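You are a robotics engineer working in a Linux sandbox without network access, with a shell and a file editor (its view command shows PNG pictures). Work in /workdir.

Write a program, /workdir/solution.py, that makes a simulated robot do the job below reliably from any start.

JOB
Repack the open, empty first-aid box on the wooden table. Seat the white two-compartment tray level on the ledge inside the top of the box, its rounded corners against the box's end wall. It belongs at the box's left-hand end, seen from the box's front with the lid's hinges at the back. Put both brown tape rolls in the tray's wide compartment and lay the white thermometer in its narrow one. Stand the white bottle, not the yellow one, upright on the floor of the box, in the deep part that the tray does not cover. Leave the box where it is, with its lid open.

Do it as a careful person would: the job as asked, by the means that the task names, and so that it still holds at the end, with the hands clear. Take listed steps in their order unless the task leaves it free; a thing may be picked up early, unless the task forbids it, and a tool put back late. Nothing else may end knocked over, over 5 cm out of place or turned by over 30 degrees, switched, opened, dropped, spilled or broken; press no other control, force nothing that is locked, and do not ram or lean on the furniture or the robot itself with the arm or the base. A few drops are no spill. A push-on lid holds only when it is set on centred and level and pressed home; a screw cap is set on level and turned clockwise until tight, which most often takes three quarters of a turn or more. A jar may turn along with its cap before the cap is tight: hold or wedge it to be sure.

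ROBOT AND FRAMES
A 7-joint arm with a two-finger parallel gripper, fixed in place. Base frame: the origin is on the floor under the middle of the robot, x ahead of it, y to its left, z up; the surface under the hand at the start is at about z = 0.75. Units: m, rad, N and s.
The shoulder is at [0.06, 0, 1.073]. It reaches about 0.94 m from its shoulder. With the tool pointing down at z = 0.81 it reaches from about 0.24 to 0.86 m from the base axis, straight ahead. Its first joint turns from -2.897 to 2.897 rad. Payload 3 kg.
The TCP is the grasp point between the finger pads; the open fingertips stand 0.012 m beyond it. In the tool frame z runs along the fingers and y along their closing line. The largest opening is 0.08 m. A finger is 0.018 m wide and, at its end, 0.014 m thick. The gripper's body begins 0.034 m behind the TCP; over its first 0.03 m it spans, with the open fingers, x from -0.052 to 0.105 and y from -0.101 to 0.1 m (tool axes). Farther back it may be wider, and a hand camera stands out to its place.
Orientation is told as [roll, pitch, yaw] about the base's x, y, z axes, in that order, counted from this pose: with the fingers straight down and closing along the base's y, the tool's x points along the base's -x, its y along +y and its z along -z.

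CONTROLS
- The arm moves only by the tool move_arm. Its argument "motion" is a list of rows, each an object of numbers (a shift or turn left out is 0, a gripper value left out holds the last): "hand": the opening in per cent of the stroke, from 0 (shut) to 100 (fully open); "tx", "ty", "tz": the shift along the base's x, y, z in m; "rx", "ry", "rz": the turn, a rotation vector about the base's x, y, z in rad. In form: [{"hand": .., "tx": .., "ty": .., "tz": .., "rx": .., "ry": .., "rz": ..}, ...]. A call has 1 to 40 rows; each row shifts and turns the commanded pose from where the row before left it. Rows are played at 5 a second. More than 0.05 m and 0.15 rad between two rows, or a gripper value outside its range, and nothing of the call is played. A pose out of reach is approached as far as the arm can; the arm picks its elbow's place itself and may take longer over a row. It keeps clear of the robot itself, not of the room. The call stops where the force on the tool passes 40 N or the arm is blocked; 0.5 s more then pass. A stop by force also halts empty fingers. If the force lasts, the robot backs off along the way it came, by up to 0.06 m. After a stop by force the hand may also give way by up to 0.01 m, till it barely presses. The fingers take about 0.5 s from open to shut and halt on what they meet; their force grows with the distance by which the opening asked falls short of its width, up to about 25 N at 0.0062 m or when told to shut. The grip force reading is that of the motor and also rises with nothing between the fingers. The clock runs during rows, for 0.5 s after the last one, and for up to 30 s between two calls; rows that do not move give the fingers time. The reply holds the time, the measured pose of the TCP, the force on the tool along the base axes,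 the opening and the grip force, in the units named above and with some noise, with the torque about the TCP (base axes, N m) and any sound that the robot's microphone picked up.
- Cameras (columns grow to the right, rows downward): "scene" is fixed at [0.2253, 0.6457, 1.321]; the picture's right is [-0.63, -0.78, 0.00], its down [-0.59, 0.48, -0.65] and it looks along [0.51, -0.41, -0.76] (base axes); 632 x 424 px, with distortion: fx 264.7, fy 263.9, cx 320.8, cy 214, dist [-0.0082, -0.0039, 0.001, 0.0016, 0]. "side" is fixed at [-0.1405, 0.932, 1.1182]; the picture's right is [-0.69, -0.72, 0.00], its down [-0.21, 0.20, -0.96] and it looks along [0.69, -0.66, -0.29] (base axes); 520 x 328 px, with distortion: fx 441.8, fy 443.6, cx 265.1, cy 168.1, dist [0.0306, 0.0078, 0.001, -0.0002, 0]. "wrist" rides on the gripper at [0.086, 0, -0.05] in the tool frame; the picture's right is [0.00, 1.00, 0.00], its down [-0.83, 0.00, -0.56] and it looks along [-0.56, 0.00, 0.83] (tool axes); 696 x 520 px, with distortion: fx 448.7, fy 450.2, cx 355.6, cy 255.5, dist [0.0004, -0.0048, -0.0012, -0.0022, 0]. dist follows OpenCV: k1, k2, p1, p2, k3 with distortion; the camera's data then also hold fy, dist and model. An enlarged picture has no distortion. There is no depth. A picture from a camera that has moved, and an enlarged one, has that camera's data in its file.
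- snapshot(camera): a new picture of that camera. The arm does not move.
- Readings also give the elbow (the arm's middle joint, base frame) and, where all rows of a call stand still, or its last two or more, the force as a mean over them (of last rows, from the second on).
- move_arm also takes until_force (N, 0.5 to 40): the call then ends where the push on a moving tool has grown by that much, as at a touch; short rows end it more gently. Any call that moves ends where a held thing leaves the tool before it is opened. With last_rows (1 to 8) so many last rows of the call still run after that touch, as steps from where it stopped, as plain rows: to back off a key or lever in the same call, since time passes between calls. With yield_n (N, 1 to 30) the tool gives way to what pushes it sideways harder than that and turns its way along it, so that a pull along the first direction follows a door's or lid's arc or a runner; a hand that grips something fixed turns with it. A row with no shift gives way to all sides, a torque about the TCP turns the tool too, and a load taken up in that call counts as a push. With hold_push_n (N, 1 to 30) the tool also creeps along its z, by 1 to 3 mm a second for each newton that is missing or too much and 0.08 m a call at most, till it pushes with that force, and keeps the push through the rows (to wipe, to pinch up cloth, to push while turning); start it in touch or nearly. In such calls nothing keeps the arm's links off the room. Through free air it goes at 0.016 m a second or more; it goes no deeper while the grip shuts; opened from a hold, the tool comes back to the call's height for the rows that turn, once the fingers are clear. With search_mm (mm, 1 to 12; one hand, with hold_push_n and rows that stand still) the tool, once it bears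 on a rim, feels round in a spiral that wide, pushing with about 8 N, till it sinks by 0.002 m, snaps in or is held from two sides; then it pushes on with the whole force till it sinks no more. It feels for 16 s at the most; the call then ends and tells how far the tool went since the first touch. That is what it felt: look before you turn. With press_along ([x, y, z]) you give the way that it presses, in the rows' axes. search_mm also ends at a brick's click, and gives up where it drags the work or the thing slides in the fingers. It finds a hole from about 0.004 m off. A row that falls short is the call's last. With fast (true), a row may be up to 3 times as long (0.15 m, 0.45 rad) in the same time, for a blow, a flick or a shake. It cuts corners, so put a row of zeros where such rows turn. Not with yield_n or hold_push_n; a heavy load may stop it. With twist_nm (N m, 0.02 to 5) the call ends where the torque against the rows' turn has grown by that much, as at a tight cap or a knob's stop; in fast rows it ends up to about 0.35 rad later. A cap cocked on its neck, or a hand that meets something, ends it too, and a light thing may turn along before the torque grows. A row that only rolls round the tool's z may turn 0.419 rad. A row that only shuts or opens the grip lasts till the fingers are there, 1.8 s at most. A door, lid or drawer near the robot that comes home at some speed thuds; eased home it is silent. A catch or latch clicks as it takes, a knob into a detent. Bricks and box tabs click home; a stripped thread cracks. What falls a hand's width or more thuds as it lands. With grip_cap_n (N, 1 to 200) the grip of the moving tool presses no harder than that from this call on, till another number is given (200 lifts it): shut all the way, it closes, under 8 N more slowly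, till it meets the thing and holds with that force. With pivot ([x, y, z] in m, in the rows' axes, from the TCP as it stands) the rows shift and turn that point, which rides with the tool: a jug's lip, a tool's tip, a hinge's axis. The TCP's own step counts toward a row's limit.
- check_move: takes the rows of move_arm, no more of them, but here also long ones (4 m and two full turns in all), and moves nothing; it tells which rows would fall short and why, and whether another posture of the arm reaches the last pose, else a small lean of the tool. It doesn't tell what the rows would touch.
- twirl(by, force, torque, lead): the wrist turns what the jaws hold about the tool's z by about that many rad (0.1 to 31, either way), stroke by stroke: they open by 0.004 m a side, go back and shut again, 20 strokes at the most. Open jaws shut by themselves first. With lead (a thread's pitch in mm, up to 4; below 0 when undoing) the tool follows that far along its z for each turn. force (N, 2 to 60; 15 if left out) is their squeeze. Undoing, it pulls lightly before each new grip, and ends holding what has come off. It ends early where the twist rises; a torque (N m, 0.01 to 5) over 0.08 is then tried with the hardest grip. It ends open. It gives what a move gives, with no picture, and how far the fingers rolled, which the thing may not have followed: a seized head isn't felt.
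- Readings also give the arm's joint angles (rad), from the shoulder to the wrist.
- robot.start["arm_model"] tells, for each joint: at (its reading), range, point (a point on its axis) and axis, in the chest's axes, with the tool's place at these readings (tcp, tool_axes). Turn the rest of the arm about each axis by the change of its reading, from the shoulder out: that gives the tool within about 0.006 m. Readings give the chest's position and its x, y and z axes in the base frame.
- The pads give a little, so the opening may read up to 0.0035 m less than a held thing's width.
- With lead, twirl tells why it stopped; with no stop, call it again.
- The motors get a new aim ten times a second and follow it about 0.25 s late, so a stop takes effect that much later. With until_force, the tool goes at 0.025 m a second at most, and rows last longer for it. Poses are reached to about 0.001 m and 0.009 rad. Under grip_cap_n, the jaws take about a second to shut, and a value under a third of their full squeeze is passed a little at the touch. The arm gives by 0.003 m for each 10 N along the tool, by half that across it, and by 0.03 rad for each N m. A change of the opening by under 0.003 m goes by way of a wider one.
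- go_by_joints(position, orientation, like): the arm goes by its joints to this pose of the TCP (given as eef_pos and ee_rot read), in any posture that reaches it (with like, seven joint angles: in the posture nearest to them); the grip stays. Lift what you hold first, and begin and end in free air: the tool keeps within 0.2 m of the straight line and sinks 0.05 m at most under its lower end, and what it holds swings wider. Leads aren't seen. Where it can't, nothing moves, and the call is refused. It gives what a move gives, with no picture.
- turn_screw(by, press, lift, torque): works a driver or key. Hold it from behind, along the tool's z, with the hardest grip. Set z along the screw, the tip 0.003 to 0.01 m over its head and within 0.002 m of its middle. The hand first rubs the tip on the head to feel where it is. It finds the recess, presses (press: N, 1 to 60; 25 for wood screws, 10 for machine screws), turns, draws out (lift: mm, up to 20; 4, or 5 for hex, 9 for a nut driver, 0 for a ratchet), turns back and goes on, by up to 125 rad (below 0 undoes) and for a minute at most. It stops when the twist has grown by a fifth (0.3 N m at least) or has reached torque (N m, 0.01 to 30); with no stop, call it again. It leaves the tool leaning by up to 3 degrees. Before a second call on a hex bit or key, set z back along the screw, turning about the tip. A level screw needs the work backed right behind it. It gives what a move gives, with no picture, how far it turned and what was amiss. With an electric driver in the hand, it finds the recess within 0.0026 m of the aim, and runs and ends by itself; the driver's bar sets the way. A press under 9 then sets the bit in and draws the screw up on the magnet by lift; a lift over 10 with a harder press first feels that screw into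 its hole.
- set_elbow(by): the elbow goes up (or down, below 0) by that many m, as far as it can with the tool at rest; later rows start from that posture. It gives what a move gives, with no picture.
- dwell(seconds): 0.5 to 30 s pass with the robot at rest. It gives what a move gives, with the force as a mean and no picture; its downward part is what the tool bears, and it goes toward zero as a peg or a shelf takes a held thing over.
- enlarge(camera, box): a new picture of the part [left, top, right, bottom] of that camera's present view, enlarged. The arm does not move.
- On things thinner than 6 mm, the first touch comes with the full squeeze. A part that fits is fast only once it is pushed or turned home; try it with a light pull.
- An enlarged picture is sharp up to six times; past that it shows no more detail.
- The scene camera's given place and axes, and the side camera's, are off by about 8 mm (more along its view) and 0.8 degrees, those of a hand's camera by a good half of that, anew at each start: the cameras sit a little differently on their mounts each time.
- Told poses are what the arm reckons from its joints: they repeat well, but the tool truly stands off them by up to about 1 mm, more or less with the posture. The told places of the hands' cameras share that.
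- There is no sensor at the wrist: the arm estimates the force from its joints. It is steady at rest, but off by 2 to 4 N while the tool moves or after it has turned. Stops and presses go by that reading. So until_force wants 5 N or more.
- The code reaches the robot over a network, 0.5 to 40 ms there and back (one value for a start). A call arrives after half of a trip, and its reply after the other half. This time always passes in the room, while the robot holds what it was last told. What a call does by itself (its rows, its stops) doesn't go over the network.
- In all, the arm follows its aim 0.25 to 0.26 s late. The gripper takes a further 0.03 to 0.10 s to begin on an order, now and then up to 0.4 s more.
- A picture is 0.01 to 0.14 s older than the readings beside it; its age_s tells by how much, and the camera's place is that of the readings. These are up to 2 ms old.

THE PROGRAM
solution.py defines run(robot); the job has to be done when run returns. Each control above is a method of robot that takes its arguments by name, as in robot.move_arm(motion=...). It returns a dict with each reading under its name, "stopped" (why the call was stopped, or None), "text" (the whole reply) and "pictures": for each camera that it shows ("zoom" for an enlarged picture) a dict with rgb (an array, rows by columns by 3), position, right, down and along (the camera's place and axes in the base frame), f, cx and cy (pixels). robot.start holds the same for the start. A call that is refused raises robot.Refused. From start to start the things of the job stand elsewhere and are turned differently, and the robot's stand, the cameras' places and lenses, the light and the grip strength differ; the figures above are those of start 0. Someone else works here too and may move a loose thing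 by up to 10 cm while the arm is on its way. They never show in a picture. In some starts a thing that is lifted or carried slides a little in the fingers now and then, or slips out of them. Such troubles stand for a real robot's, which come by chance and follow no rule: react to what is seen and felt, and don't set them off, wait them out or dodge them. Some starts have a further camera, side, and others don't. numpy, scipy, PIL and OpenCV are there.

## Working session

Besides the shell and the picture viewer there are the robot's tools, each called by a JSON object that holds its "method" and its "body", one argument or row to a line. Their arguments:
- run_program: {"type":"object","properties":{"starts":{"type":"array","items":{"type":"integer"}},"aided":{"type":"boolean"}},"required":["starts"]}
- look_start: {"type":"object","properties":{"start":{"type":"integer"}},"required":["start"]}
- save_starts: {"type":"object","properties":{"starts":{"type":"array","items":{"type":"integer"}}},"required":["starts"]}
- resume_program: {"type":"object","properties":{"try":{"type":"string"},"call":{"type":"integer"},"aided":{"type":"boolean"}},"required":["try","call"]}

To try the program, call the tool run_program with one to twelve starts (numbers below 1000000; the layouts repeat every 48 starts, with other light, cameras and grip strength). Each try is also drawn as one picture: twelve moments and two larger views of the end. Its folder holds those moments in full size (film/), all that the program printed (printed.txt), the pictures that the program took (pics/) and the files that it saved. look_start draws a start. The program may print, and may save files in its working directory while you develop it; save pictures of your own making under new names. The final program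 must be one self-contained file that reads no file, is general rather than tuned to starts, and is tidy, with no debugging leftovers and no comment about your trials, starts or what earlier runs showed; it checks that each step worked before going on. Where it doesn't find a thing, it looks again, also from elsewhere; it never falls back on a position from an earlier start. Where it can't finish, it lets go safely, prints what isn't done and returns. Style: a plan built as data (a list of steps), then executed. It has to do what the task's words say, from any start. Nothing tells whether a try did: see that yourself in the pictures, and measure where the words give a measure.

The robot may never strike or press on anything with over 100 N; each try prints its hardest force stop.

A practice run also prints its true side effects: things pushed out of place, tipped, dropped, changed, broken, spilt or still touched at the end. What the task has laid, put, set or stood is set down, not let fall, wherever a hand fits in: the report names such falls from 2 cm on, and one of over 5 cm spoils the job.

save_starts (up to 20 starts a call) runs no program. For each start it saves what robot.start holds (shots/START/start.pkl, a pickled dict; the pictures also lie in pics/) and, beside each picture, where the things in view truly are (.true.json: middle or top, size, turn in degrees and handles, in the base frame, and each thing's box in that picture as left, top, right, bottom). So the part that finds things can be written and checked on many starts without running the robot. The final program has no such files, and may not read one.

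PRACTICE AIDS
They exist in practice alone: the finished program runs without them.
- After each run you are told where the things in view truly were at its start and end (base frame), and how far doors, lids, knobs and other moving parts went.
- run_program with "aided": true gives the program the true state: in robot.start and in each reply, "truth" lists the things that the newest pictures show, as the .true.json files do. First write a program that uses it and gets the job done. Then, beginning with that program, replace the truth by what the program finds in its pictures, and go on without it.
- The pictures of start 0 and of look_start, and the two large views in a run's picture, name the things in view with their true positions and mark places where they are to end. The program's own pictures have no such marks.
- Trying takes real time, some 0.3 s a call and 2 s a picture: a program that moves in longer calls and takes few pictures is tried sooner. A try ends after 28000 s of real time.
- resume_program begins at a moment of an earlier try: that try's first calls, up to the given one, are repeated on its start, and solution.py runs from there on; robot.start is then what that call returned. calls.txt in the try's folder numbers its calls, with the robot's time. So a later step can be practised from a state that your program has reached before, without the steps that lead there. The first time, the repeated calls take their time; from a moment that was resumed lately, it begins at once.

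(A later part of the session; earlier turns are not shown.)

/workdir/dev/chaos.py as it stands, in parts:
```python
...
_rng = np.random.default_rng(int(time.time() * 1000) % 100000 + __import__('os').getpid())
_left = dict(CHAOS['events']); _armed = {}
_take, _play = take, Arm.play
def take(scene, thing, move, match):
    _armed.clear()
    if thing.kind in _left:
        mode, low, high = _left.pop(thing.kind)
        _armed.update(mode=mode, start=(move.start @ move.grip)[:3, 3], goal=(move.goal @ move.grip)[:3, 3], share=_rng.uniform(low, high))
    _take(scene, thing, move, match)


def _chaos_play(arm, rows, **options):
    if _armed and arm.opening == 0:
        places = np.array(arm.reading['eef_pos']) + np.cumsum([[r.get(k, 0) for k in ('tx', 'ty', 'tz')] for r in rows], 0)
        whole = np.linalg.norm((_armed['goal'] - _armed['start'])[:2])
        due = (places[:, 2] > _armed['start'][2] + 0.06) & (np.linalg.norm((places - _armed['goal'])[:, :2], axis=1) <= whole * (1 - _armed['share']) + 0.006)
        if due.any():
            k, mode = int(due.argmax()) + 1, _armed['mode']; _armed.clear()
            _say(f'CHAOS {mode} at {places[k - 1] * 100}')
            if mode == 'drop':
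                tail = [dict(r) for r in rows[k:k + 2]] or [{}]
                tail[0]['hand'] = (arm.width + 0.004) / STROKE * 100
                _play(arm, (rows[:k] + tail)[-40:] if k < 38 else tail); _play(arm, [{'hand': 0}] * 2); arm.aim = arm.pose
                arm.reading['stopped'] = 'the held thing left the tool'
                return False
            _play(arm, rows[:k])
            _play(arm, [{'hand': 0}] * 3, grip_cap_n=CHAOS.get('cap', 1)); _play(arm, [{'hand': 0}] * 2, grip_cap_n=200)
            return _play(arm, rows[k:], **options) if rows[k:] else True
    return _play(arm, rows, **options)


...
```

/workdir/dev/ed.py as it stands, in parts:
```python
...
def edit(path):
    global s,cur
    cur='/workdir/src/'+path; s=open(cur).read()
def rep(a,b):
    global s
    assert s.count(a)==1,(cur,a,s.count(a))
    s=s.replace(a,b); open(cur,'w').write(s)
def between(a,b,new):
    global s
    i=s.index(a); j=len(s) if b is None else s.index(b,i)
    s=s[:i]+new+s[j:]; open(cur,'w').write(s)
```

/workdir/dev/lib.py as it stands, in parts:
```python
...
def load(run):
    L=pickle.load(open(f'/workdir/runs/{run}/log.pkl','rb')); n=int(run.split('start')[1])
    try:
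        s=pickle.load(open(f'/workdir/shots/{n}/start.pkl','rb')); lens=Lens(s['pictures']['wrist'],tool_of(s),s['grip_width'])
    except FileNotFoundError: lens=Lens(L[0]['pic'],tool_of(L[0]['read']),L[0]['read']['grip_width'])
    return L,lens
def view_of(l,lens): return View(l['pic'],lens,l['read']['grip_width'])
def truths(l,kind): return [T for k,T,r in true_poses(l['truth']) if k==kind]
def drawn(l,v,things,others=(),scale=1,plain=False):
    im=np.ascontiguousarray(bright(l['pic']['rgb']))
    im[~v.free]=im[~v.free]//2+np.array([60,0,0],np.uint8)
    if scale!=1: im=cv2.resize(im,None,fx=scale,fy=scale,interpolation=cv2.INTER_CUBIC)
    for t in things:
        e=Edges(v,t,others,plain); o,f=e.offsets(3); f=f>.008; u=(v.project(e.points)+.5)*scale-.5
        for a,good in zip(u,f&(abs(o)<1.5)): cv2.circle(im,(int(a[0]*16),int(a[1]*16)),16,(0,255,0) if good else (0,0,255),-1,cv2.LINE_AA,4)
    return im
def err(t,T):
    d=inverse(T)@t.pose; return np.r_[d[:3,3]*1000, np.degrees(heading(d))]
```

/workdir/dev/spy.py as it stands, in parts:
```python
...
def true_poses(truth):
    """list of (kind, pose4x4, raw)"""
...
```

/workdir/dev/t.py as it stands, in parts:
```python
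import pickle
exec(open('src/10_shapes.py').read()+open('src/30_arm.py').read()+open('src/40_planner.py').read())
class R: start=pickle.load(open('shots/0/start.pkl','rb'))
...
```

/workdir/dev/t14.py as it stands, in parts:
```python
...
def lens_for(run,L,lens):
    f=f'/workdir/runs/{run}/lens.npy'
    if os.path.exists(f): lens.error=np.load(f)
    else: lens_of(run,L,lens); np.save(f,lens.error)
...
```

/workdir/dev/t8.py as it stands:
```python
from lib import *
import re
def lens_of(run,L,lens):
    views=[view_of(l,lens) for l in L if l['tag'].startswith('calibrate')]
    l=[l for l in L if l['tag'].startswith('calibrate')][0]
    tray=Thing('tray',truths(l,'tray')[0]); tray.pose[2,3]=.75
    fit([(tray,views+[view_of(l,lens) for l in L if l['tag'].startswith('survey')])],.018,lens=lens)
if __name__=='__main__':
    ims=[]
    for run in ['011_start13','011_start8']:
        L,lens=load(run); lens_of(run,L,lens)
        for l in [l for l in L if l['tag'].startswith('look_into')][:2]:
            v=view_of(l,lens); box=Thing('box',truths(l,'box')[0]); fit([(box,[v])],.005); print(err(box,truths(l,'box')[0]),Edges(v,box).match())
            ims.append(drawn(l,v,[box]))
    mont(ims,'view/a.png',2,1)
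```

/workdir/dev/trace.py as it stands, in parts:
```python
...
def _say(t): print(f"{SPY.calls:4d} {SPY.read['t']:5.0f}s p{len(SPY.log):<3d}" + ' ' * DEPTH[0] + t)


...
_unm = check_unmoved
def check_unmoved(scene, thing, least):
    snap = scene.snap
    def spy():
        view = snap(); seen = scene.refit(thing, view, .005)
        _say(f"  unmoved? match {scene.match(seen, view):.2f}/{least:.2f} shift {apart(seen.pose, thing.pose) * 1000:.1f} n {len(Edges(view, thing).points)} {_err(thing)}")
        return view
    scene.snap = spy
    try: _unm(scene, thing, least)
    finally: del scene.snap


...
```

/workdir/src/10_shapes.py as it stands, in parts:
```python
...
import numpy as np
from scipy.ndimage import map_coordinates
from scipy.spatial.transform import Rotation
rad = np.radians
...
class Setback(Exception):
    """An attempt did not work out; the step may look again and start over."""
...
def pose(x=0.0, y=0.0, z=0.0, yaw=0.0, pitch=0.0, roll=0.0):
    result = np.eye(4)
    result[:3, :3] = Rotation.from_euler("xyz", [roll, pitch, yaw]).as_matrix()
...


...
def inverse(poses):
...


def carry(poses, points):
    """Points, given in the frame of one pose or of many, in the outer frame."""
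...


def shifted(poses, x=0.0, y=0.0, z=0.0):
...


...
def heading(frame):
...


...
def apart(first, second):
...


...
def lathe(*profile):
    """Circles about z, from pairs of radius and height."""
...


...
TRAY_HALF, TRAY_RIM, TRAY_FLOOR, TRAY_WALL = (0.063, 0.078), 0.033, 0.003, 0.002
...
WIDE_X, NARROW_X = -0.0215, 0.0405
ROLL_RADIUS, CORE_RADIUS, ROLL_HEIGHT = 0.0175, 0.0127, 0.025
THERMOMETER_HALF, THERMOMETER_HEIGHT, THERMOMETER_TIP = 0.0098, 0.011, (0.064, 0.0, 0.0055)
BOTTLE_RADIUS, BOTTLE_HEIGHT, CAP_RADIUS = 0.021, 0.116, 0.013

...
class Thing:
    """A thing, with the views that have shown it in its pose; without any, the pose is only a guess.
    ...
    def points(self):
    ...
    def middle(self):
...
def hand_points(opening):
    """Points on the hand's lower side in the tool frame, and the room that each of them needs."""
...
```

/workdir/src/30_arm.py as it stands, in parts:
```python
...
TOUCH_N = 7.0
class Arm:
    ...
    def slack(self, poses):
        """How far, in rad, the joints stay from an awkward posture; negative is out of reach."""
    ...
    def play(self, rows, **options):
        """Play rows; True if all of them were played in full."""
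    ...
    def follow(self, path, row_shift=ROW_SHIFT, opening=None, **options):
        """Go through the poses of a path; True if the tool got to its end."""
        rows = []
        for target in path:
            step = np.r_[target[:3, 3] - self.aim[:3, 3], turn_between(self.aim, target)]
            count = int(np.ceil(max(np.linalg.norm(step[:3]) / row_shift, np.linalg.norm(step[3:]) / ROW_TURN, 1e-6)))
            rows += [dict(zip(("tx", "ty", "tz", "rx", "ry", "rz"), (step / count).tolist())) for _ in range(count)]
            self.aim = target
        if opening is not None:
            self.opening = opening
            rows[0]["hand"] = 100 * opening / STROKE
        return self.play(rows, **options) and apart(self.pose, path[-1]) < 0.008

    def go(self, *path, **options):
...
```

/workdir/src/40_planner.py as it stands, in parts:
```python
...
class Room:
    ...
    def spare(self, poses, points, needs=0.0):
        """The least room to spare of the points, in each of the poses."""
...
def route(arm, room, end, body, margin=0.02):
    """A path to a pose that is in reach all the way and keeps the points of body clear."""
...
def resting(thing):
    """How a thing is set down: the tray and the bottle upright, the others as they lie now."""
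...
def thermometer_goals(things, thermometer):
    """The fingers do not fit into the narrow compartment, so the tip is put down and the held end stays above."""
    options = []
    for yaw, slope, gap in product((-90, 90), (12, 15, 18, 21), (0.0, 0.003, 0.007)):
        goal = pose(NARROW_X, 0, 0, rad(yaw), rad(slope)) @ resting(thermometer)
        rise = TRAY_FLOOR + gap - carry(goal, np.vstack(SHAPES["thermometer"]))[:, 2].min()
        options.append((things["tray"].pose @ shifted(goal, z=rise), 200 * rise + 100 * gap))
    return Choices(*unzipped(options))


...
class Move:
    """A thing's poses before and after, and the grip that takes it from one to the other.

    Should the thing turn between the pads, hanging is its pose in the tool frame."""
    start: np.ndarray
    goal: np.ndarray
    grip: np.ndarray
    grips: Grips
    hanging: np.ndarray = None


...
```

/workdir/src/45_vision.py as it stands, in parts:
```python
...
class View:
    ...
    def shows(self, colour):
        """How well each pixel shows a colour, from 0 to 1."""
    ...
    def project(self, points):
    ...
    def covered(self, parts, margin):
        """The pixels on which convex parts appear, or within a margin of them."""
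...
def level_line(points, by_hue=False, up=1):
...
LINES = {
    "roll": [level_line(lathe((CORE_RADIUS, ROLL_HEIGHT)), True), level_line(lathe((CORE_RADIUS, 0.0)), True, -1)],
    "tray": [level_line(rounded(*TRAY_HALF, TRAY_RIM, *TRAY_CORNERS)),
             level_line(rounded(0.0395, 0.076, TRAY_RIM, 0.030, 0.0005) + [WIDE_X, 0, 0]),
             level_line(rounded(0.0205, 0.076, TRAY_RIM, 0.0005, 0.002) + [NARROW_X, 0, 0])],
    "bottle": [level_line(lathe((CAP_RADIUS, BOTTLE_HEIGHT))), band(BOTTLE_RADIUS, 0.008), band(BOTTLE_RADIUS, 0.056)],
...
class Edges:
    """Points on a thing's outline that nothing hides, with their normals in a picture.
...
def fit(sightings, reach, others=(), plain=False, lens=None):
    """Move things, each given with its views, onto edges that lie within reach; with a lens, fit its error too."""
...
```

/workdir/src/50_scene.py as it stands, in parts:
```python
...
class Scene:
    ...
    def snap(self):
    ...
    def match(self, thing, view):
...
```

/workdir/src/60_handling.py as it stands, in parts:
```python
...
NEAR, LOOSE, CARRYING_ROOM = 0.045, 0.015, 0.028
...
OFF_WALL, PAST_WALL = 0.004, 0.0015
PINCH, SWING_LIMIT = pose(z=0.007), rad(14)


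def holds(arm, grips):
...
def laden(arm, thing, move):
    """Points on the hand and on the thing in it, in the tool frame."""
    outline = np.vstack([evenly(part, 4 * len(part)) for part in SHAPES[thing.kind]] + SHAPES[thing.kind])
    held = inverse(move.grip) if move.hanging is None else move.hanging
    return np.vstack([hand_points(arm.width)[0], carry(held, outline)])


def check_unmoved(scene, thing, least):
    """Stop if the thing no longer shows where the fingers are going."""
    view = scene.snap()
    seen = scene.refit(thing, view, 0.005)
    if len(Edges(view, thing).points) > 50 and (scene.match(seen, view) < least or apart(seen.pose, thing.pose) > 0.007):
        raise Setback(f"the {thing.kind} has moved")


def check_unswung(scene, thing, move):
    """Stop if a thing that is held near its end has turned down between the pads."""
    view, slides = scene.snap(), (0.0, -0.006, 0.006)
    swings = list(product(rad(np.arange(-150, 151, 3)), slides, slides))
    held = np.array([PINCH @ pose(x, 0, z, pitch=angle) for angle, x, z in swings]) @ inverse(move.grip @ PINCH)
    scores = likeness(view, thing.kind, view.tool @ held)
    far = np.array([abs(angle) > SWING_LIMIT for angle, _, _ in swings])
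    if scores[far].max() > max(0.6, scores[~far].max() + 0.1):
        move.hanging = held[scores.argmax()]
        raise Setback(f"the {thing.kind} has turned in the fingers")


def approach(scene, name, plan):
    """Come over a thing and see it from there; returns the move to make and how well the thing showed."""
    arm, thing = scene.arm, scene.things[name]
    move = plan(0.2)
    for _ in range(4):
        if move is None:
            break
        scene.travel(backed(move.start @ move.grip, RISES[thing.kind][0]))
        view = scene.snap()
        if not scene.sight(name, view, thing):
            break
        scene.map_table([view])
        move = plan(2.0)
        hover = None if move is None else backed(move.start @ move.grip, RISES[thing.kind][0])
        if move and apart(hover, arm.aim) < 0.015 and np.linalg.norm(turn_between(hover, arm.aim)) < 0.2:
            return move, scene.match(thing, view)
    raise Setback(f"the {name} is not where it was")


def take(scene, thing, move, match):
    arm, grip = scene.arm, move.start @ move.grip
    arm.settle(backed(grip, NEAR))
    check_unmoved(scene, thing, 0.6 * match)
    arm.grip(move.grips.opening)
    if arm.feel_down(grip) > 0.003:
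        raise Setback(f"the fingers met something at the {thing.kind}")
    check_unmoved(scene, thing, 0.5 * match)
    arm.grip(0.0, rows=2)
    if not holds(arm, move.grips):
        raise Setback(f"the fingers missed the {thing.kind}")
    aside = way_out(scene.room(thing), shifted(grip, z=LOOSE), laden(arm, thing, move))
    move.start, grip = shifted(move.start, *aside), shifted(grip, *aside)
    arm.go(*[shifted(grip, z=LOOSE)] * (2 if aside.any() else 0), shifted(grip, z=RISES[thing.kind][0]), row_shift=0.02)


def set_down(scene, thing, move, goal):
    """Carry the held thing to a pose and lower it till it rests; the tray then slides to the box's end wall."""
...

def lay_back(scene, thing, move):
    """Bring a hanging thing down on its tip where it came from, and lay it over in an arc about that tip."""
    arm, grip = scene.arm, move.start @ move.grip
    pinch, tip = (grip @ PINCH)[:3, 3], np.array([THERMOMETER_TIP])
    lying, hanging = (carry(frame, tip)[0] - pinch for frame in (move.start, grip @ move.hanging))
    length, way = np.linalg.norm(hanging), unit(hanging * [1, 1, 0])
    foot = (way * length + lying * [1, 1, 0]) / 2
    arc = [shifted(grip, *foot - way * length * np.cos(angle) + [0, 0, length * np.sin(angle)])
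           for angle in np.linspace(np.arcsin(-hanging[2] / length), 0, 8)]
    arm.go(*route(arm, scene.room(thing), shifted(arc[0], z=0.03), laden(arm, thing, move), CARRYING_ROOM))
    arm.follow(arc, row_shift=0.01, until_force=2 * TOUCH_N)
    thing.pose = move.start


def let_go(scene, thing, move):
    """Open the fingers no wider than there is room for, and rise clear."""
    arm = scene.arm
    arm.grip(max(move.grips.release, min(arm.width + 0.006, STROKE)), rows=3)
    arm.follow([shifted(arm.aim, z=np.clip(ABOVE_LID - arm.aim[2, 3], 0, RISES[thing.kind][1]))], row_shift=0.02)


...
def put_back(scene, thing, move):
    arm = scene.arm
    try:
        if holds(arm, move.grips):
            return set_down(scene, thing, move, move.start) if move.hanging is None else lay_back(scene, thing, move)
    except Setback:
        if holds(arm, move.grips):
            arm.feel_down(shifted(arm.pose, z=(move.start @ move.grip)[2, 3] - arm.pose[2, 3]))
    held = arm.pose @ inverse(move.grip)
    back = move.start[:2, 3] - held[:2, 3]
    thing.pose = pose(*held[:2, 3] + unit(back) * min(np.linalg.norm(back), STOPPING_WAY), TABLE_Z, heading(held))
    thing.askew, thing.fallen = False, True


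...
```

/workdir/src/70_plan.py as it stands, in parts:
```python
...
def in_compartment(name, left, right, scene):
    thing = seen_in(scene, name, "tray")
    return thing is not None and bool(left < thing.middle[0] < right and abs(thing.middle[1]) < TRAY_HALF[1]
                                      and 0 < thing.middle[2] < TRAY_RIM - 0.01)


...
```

```bash
cd /workdir/dev && python3 - <<'PYEOF'
import ed
ed.edit('10_shapes.py')
ed.rep('from scipy.ndimage import map_coordinates','from scipy.ndimage import gaussian_filter1d, map_coordinates')
ed.rep('''THERMOMETER_HALF, THERMOMETER_HEIGHT, THERMOMETER_TIP = 0.0098, 0.011, (0.064, 0.0, 0.0055)
''','''THERMOMETER_HALF, THERMOMETER_HEIGHT, THERMOMETER_TIP = 0.0098, 0.011, 0.064
''')
ed.edit('30_arm.py')
ed.rep('''        return self.play(rows, **options) and apart(self.pose, path[-1]) < 0.008
''','''        arrived = self.play(rows, **options) and apart(self.pose, path[-1]) < 0.008
        self.aim = self.aim if arrived else self.pose
        return arrived
''')
ed.edit('40_planner.py')
ed.rep('''    """A thing's poses before and after, and the grip that takes it from one to the other.

    Should the thing turn between the pads, hanging is its pose in the tool frame."""
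''','''    """A thing's poses before and after, the grip that takes it from one to the other, and the view at that grip."""
''')
ed.rep('''    hanging: np.ndarray = None
''','''    view: object = None
''')
ed.rep('''        goal = pose(NARROW_X, 0, 0, rad(yaw), rad(slope)) @ resting(thermometer)''','''        goal = pose(NARROW_X, 0.005 * np.sign(yaw), 0, rad(yaw), rad(slope)) @ resting(thermometer)''')
ed.edit('60_handling.py')
ed.rep('''PINCH, SWING_LIMIT = pose(z=0.007), rad(14)
''','')
ed.rep('''    held = inverse(move.grip) if move.hanging is None else move.hanging
    return np.vstack([hand_points(arm.width)[0], carry(held, outline)])
''','''    return np.vstack([hand_points(arm.width)[0], carry(inverse(move.grip), outline)])
''')
ed.rep('''    """Stop if the thing no longer shows where the fingers are going."""''','''    """Stop if the thing no longer shows where the fingers are going; returns the view."""''')
ed.rep('''        raise Setback(f"the {thing.kind} has moved")
''','''        raise Setback(f"the {thing.kind} has moved")
    return view
''')
ed.between('def check_unswung','def approach(','''def check_unswung(scene, thermometer, move):
    """Stop if the thermometer's blue parts show that it has turned or slid between the pads."""
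    near = move.view.covered(thermometer.parts, 25)
    before, now = (gaussian_filter1d((view.shows("blue") * near).sum(1), 30) for view in (move.view, scene.snap()))
    if np.minimum(before, now).sum() + 100 < 0.68 * (np.maximum(before, now).sum() + 100):
        raise Setback("the thermometer has shifted in the fingers")


''')
ed.rep('''    check_unmoved(scene, thing, 0.5 * match)''','''    move.view = check_unmoved(scene, thing, 0.5 * match)''')
ed.between('def lay_back','def let_go(','''def lay_back(scene, thermometer, move):
    """Return the thermometer in an arc about its tip, which lays it flat however far it hangs from the pads."""
    arm, grip, room = scene.arm, move.start @ move.grip, scene.room(thermometer)
    length, body = THERMOMETER_TIP - move.grip[0, 3], laden(arm, thermometer, move)
    arc = np.array([shifted(grip, *length * (1 - np.cos(angle)) * move.start[:2, 0], length * np.sin(angle))
                    for angle in rad(np.arange(0, 81, 10))])
    free = (arm.slack(shifted(arc, z=0.03)) > 0) & (room.spare(arc, body) > 0)
    arc = arc[:1 + np.cumprod(free[1:]).sum()][::-1]
    hanging = carry(inverse(arm.aim), arm.aim[None, :3, 3] - [0, 0, length])
    arm.go(*route(arm, room, shifted(arc[0], z=0.03), np.vstack([body, hanging]), CARRYING_ROOM))
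    arm.follow(arc, row_shift=0.01, until_force=2 * TOUCH_N)


''')
ed.rep('''        if holds(arm, move.grips):
            return set_down(scene, thing, move, move.start) if move.hanging is None else lay_back(scene, thing, move)
''','''        if holds(arm, move.grips):
            if thing.kind == "thermometer":
                lay_back(scene, thing, move)
            else:
                set_down(scene, thing, move, move.start)
            return
''')
ed.edit('70_plan.py')
ed.rep('''    return thing is not None and bool(left < thing.middle[0] < right and abs(thing.middle[1]) < TRAY_HALF[1]
                                      and 0 < thing.middle[2] < TRAY_RIM - 0.01)
''','''    if thing is None:
        return False
    low, high = thing.points.min(0), thing.points.max(0)
    return bool(left - 0.002 < low[0] and high[0] < right + 0.002 and max(-low[1], high[1]) < TRAY_HALF[1] + 0.001
                and abs(low[2] - TRAY_FLOOR) < 0.005)
''')
s=open('trace.py').read()
s=s.replace("    try: _unm(scene, thing, least)","    try: return _unm(scene, thing, least)")
open('trace.py','w').write(s)
s=open('chaos.py').read()
s=s.replace('''    if thing.kind in _left:
''','''    if thing.kind in _left and _left[thing.kind][0] == 'swing':
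        angle = rad(_rng.uniform(*_left.pop(thing.kind)[1:])); _say(f'CHAOS swing {np.degrees(angle):.0f}')
        view = scene.snap; planned = move.start @ move.grip; x = move.grip[0, 3]
        _take(scene, thing, move, match); arm = scene.arm
        pinch = pose(*carry(move.start, np.array([[x, 0, 0.006]]))[0], heading(move.start))
        leaned = pinch @ pose(pitch=-angle) @ inverse(pinch) @ planned
        arm.go(shifted(planned, z=.001), row_shift=.02); arm.grip(.03, 3); arm.go(shifted(leaned, z=.003)); arm.grip(0, 3); arm.go(shifted(leaned, z=.12))
        return
    if thing.kind in _left:
''')
s=s.replace("            _play(arm, rows[:k])\n","            if not _play(arm, rows[:k]): return False\n")
open('chaos.py','w').write(s)
PYEOF
cat > /workdir/dev/chaos.txt <<'EOF2'
dict(steps=[0,3], events={'thermometer': ('swing', 20, 40)})
EOF2
cd /workdir && dev/build.sh dev/trace.py dev/chaos.py
```

```text
1846 solution.py
```

```bash
cd /workdir/dev && cat > t26.py <<'PYEOF'
from t14 import *
button=level_line(lathe((0.0035, 0.012))[::-1] + [-0.0535, 0, 0], True)
res={0:[],1:[]}; ims=[]
for d in sorted(sum((glob.glob(f'/workdir/runs/{a}*') for a in sys.argv[1:]),[])):
    run=d.split('/')[-1]
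    if not os.path.exists(d+'/log.pkl'): continue
    L,lens=load(run); lens_for(run,L,lens)
    for i,l in list(enumerate(L))[::-1]:
        if not l['tag'].startswith('look_into_box'): continue
        tr=[(T,r) for k,T,r in true_poses(l['truth']) if k=='thermometer' and r['centre'][2]>.82 and r['centre'][2]<.825 and r['tilt']<5]
        if not tr: continue
        T=tr[0][0]; T[2,3]=.817; v=view_of(l,lens); H=[Thing(k,truths(l,k)[0]) for k in ('box','tray')]; H[1].pose[2,3]=.814; H[0].pose[2,3]=.75
        for use in (0,1):
            LINES['thermometer']=[button]*use; out=[]
            for dx in (-.01,-.005,0,.005,.01):
                t=Thing('thermometer',T@pose(dx,.001)); fit([(t,[v])],.006,H,True); out.append((err(t,T)[0],Edges(v,t,H,True).match()))
            res[use].append(out)
        if len(ims)<6: 
            im=drawn(l,v,[Thing('thermometer',T)],H,3,True); c=(v.project(T[None,:3,3])[0]*3).astype(int); ims.append(im[max(c[1]-380,0):c[1]+380,c[0]-100:c[0]+100])
        break
for use in (0,1):
    r=np.array(res[use]); print(use,len(r)); print(r[...,0].T); print((r[...,1].T*100).round().astype(int))
h=min(i.shape[0] for i in ims); cv2.imwrite('/workdir/view/a.png',np.hstack([i[:h] for i in ims]))
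PYEOF
python3 t26.py 016 023
```

```text
0 21
[[-5.7 -3.6 -1.2 -1.3 -4.1 -3.2 -3.7  0.4 -2.9 -7.9 -5.1  0.5 -4.6 -9.3 -3.  -3.1  1.  -4.9 -2.4 -4.2  2. ]
 [ 1.6  0.4 -0.9 -1.2  0.  -3.2  0.7  1.9 -2.8 -7.9 -4.9  0.5  2.4 -9.3 -0.3 -3.   1.   0.3 -1.9  0.9  2. ]
 [ 1.2  0.4  4.1 -1.2  0.1 -1.   0.7  5.   1.2  0.7 -4.5  1.1  2.5  0.3 -0.3 -0.1  1.   0.4  3.   0.9  2.1]
 [ 5.6  5.1  4.1 -1.2  1.3  4.   0.7  4.8  1.3  4.3 -4.2  5.3  2.4  0.4 -0.3  1.7  1.1  0.3  6.1  5.   4.1]
 [ 5.6  5.2  4.1 -1.2  3.   4.   0.8  7.6  6.5 10.  -3.9  5.3  6.4  7.7  7.7  3.5  1.1  0.4  6.2  5.   4.1]]
[[76 94 89 89 88 93 85 68 91 80 79 79 91 73 91 89 82 90 74 89 78]
 [72 85 85 89 84 93 82 67 91 80 78 79 90 73 90 89 82 81 71 82 80]
 [83 85 79 89 84 81 83 63 79 94 78 78 90 84 90 83 79 81 64 82 78]
 [64 78 79 89 82 74 83 65 79 86 78 71 90 84 89 81 80 81 62 79 77]
 [64 78 79 91 72 74 83 63 75 81 80 72 70 65 76 79 83 81 61 79 75]]
1 21
[[-5.5 -3.6 -0.4 -2.9 -4.1 -3.  -4.7  2.  -2.9 -7.9 -6.7  2.8 -4.5 -9.3 -8.7 -3.   1.1 -4.7 -2.6 -4.8 -2.9]
 [ 1.2  2.9 -0.4 -1.3 -4.  -3.   0.7  2.  -2.8 -7.9 -5.4  2.7 -4.5 -9.3 -0.3 -3.   1.1  0.3 -1.5 -5.   4. ]
 [ 1.2  5.1  4.1 -1.3  2.8  1.6  0.7  7.8  1.2  0.7 -6.4  2.8  2.4  0.3 -0.3  2.7  3.7  0.4  2.   1.1  4. ]
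 [ 5.5  5.1  4.  -1.2  2.9  4.   0.7  4.5  1.2  4.2 -3.1  5.6  2.5  0.3 -0.3  2.9  1.1  0.3  6.4  5.2  4. ]
 [ 5.5  5.2  4.1 -1.3  3.3  4.2  0.8  7.9  6.6  7.6  0.2  5.9  6.6 10.7  5.5  5.9  3.4  4.3  2.6  5.2  7.1]]
[[73 90 78 89 85 89 83 62 87 78 73 76 87 70 71 86 79 85 72 85 86]
 [81 79 78 86 86 90 80 62 87 78 73 73 87 70 84 84 79 79 69 84 78]
 [81 74 76 85 76 78 79 60 77 89 74 74 87 81 85 78 75 79 62 79 77]
 [62 74 75 86 76 78 79 66 77 82 74 71 87 79 84 78 77 79 60 74 77]
 [62 74 76 86 70 71 81 63 72 77 70 68 69 63 70 73 74 65 61 75 73]]
```

View /workdir/view/a.png

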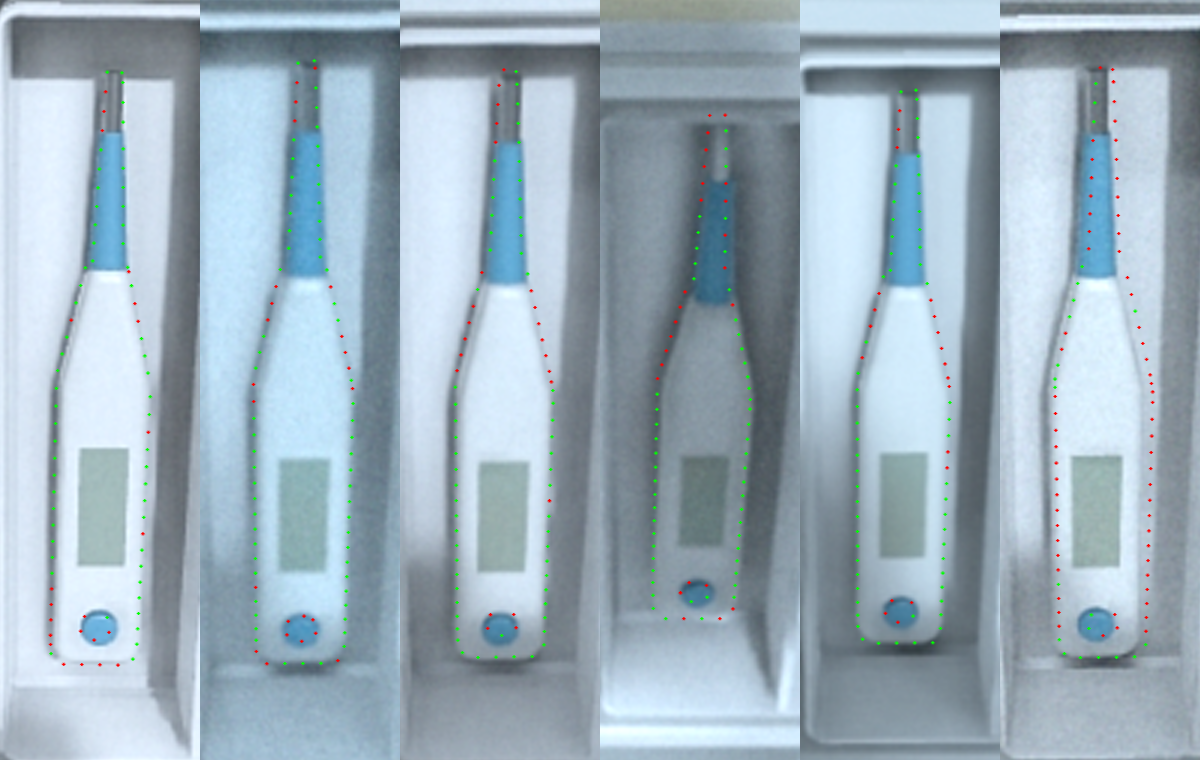

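```bash
cd /workdir/dev && sed -i 's/^button=.*/button=level_line(lathe((0.0036, 0.0115)) + [-0.0535, 0, 0], True); neck=level_line(np.array([[.052,.002,.0065],[.026,.003,.0075],[.026,-.003,.0075],[.052,-.002,.0065]]),True)/; s/LINES\[.thermometer.\]=\[button\]\*use/LINES["thermometer"]=[button,neck][:use+1]/' t26.py && python3 t26.py 016 023
```

```text
0 21
[[-2.9 -3.5 -2.  -1.3 -3.9 -3.  -0.8  0.4 -2.8 -7.9 -5.9 -1.3 -5.2 -9.3 -8.6 -1.4 -0.8 -1.8 -1.3 -1.2  0.5]
 [-0.4 -0.9 -2.  -1.2 -0.5 -0.9  0.7  0.4 -0.3 -7.9 -0.6  0.4  0.1 -9.3 -0.3 -1.4  0.9  0.3 -1.2 -1.2  0.6]
 [ 1.1 -1.  -1.9 -1.2 -0.4 -0.9  0.7  0.4  1.3  0.7 -0.5  0.4  0.1  0.4 -0.3 -0.4  1.   0.3 -1.2 -1.2  1.4]
 [-0.3 -0.8 -2.  -1.2 -0.4 -1.   0.7  1.8  1.6  0.7 -0.5  0.4 -0.2  0.4 -0.3 -0.3  1.   0.3 -1.3 -1.2  1.8]
 [ 5.5  5.1  4.1 -1.2  4.9  3.9  0.7  7.4  6.5 10.1  3.8  4.9  6.3  9.5  7.8  1.6  5.2  4.3  6.   4.7  7. ]]
[[76 91 95 90 89 83 81 70 88 79 74 81 89 71 71 87 81 91 71 86 79]
 [75 89 95 90 83 74 78 70 87 79 73 78 79 71 90 91 80 78 72 87 79]
 [80 89 94 90 82 74 78 74 78 94 73 78 78 85 90 86 80 78 72 87 79]
 [74 88 95 91 82 75 78 75 81 94 73 78 79 85 89 86 80 78 72 86 77]
 [63 74 76 91 70 76 78 60 71 77 63 70 68 66 71 80 73 70 59 76 72]]
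1 21
[[-2.6  0.  -0.7 -0.8  0.1  0.1  0.4  1.5 -2.6 -7.8 -5.9  0.2 -4.6 -9.3 -9.5 -0.4  0.6  0.2 -0.  -3.4  1.4]
 [ 0.5  0.3 -0.8 -0.8  0.1  0.2  0.4  1.6  1.1 -7.8 -0.5  0.2  1.7 -9.3 -0.3 -0.1  0.6  0.2  0.1 -0.4  1.4]
 [ 0.8  0.3 -0.7 -0.8  0.1  0.3  0.4  1.6  1.1  0.7 -0.5  0.2  1.6  0.4 -0.3 -0.1  0.6  0.2  0.2 -0.2  1.4]
 [ 0.5  0.3 -0.7 -0.8  0.1  0.3  0.4  1.6  1.1  0.7 -0.5  0.2  1.6  0.4 -0.2 -0.1  0.7  0.2  0.2 -0.2  1.4]
 [ 5.5  9.6  4.2 -0.8  5.   8.2  1.  12.8  6.6  9.3 -0.5  6.3  9.   9.5  7.6  5.8 10.6  6.4  5.8  4.5  9.8]]
[[80 88 88 91 87 79 80 80 88 77 74 87 87 69 67 88 83 93 72 88 82]
 [83 87 88 91 87 78 80 80 94 77 76 86 92 69 91 88 83 82 73 92 82]
 [82 87 88 92 88 78 80 80 81 93 76 86 92 86 90 88 83 82 72 92 82]
 [83 87 88 92 87 79 80 78 81 93 76 85 92 86 90 88 83 82 71 93 82]
 [65 73 77 92 71 60 83 60 72 80 76 71 60 68 73 75 67 72 63 76 72]]
```

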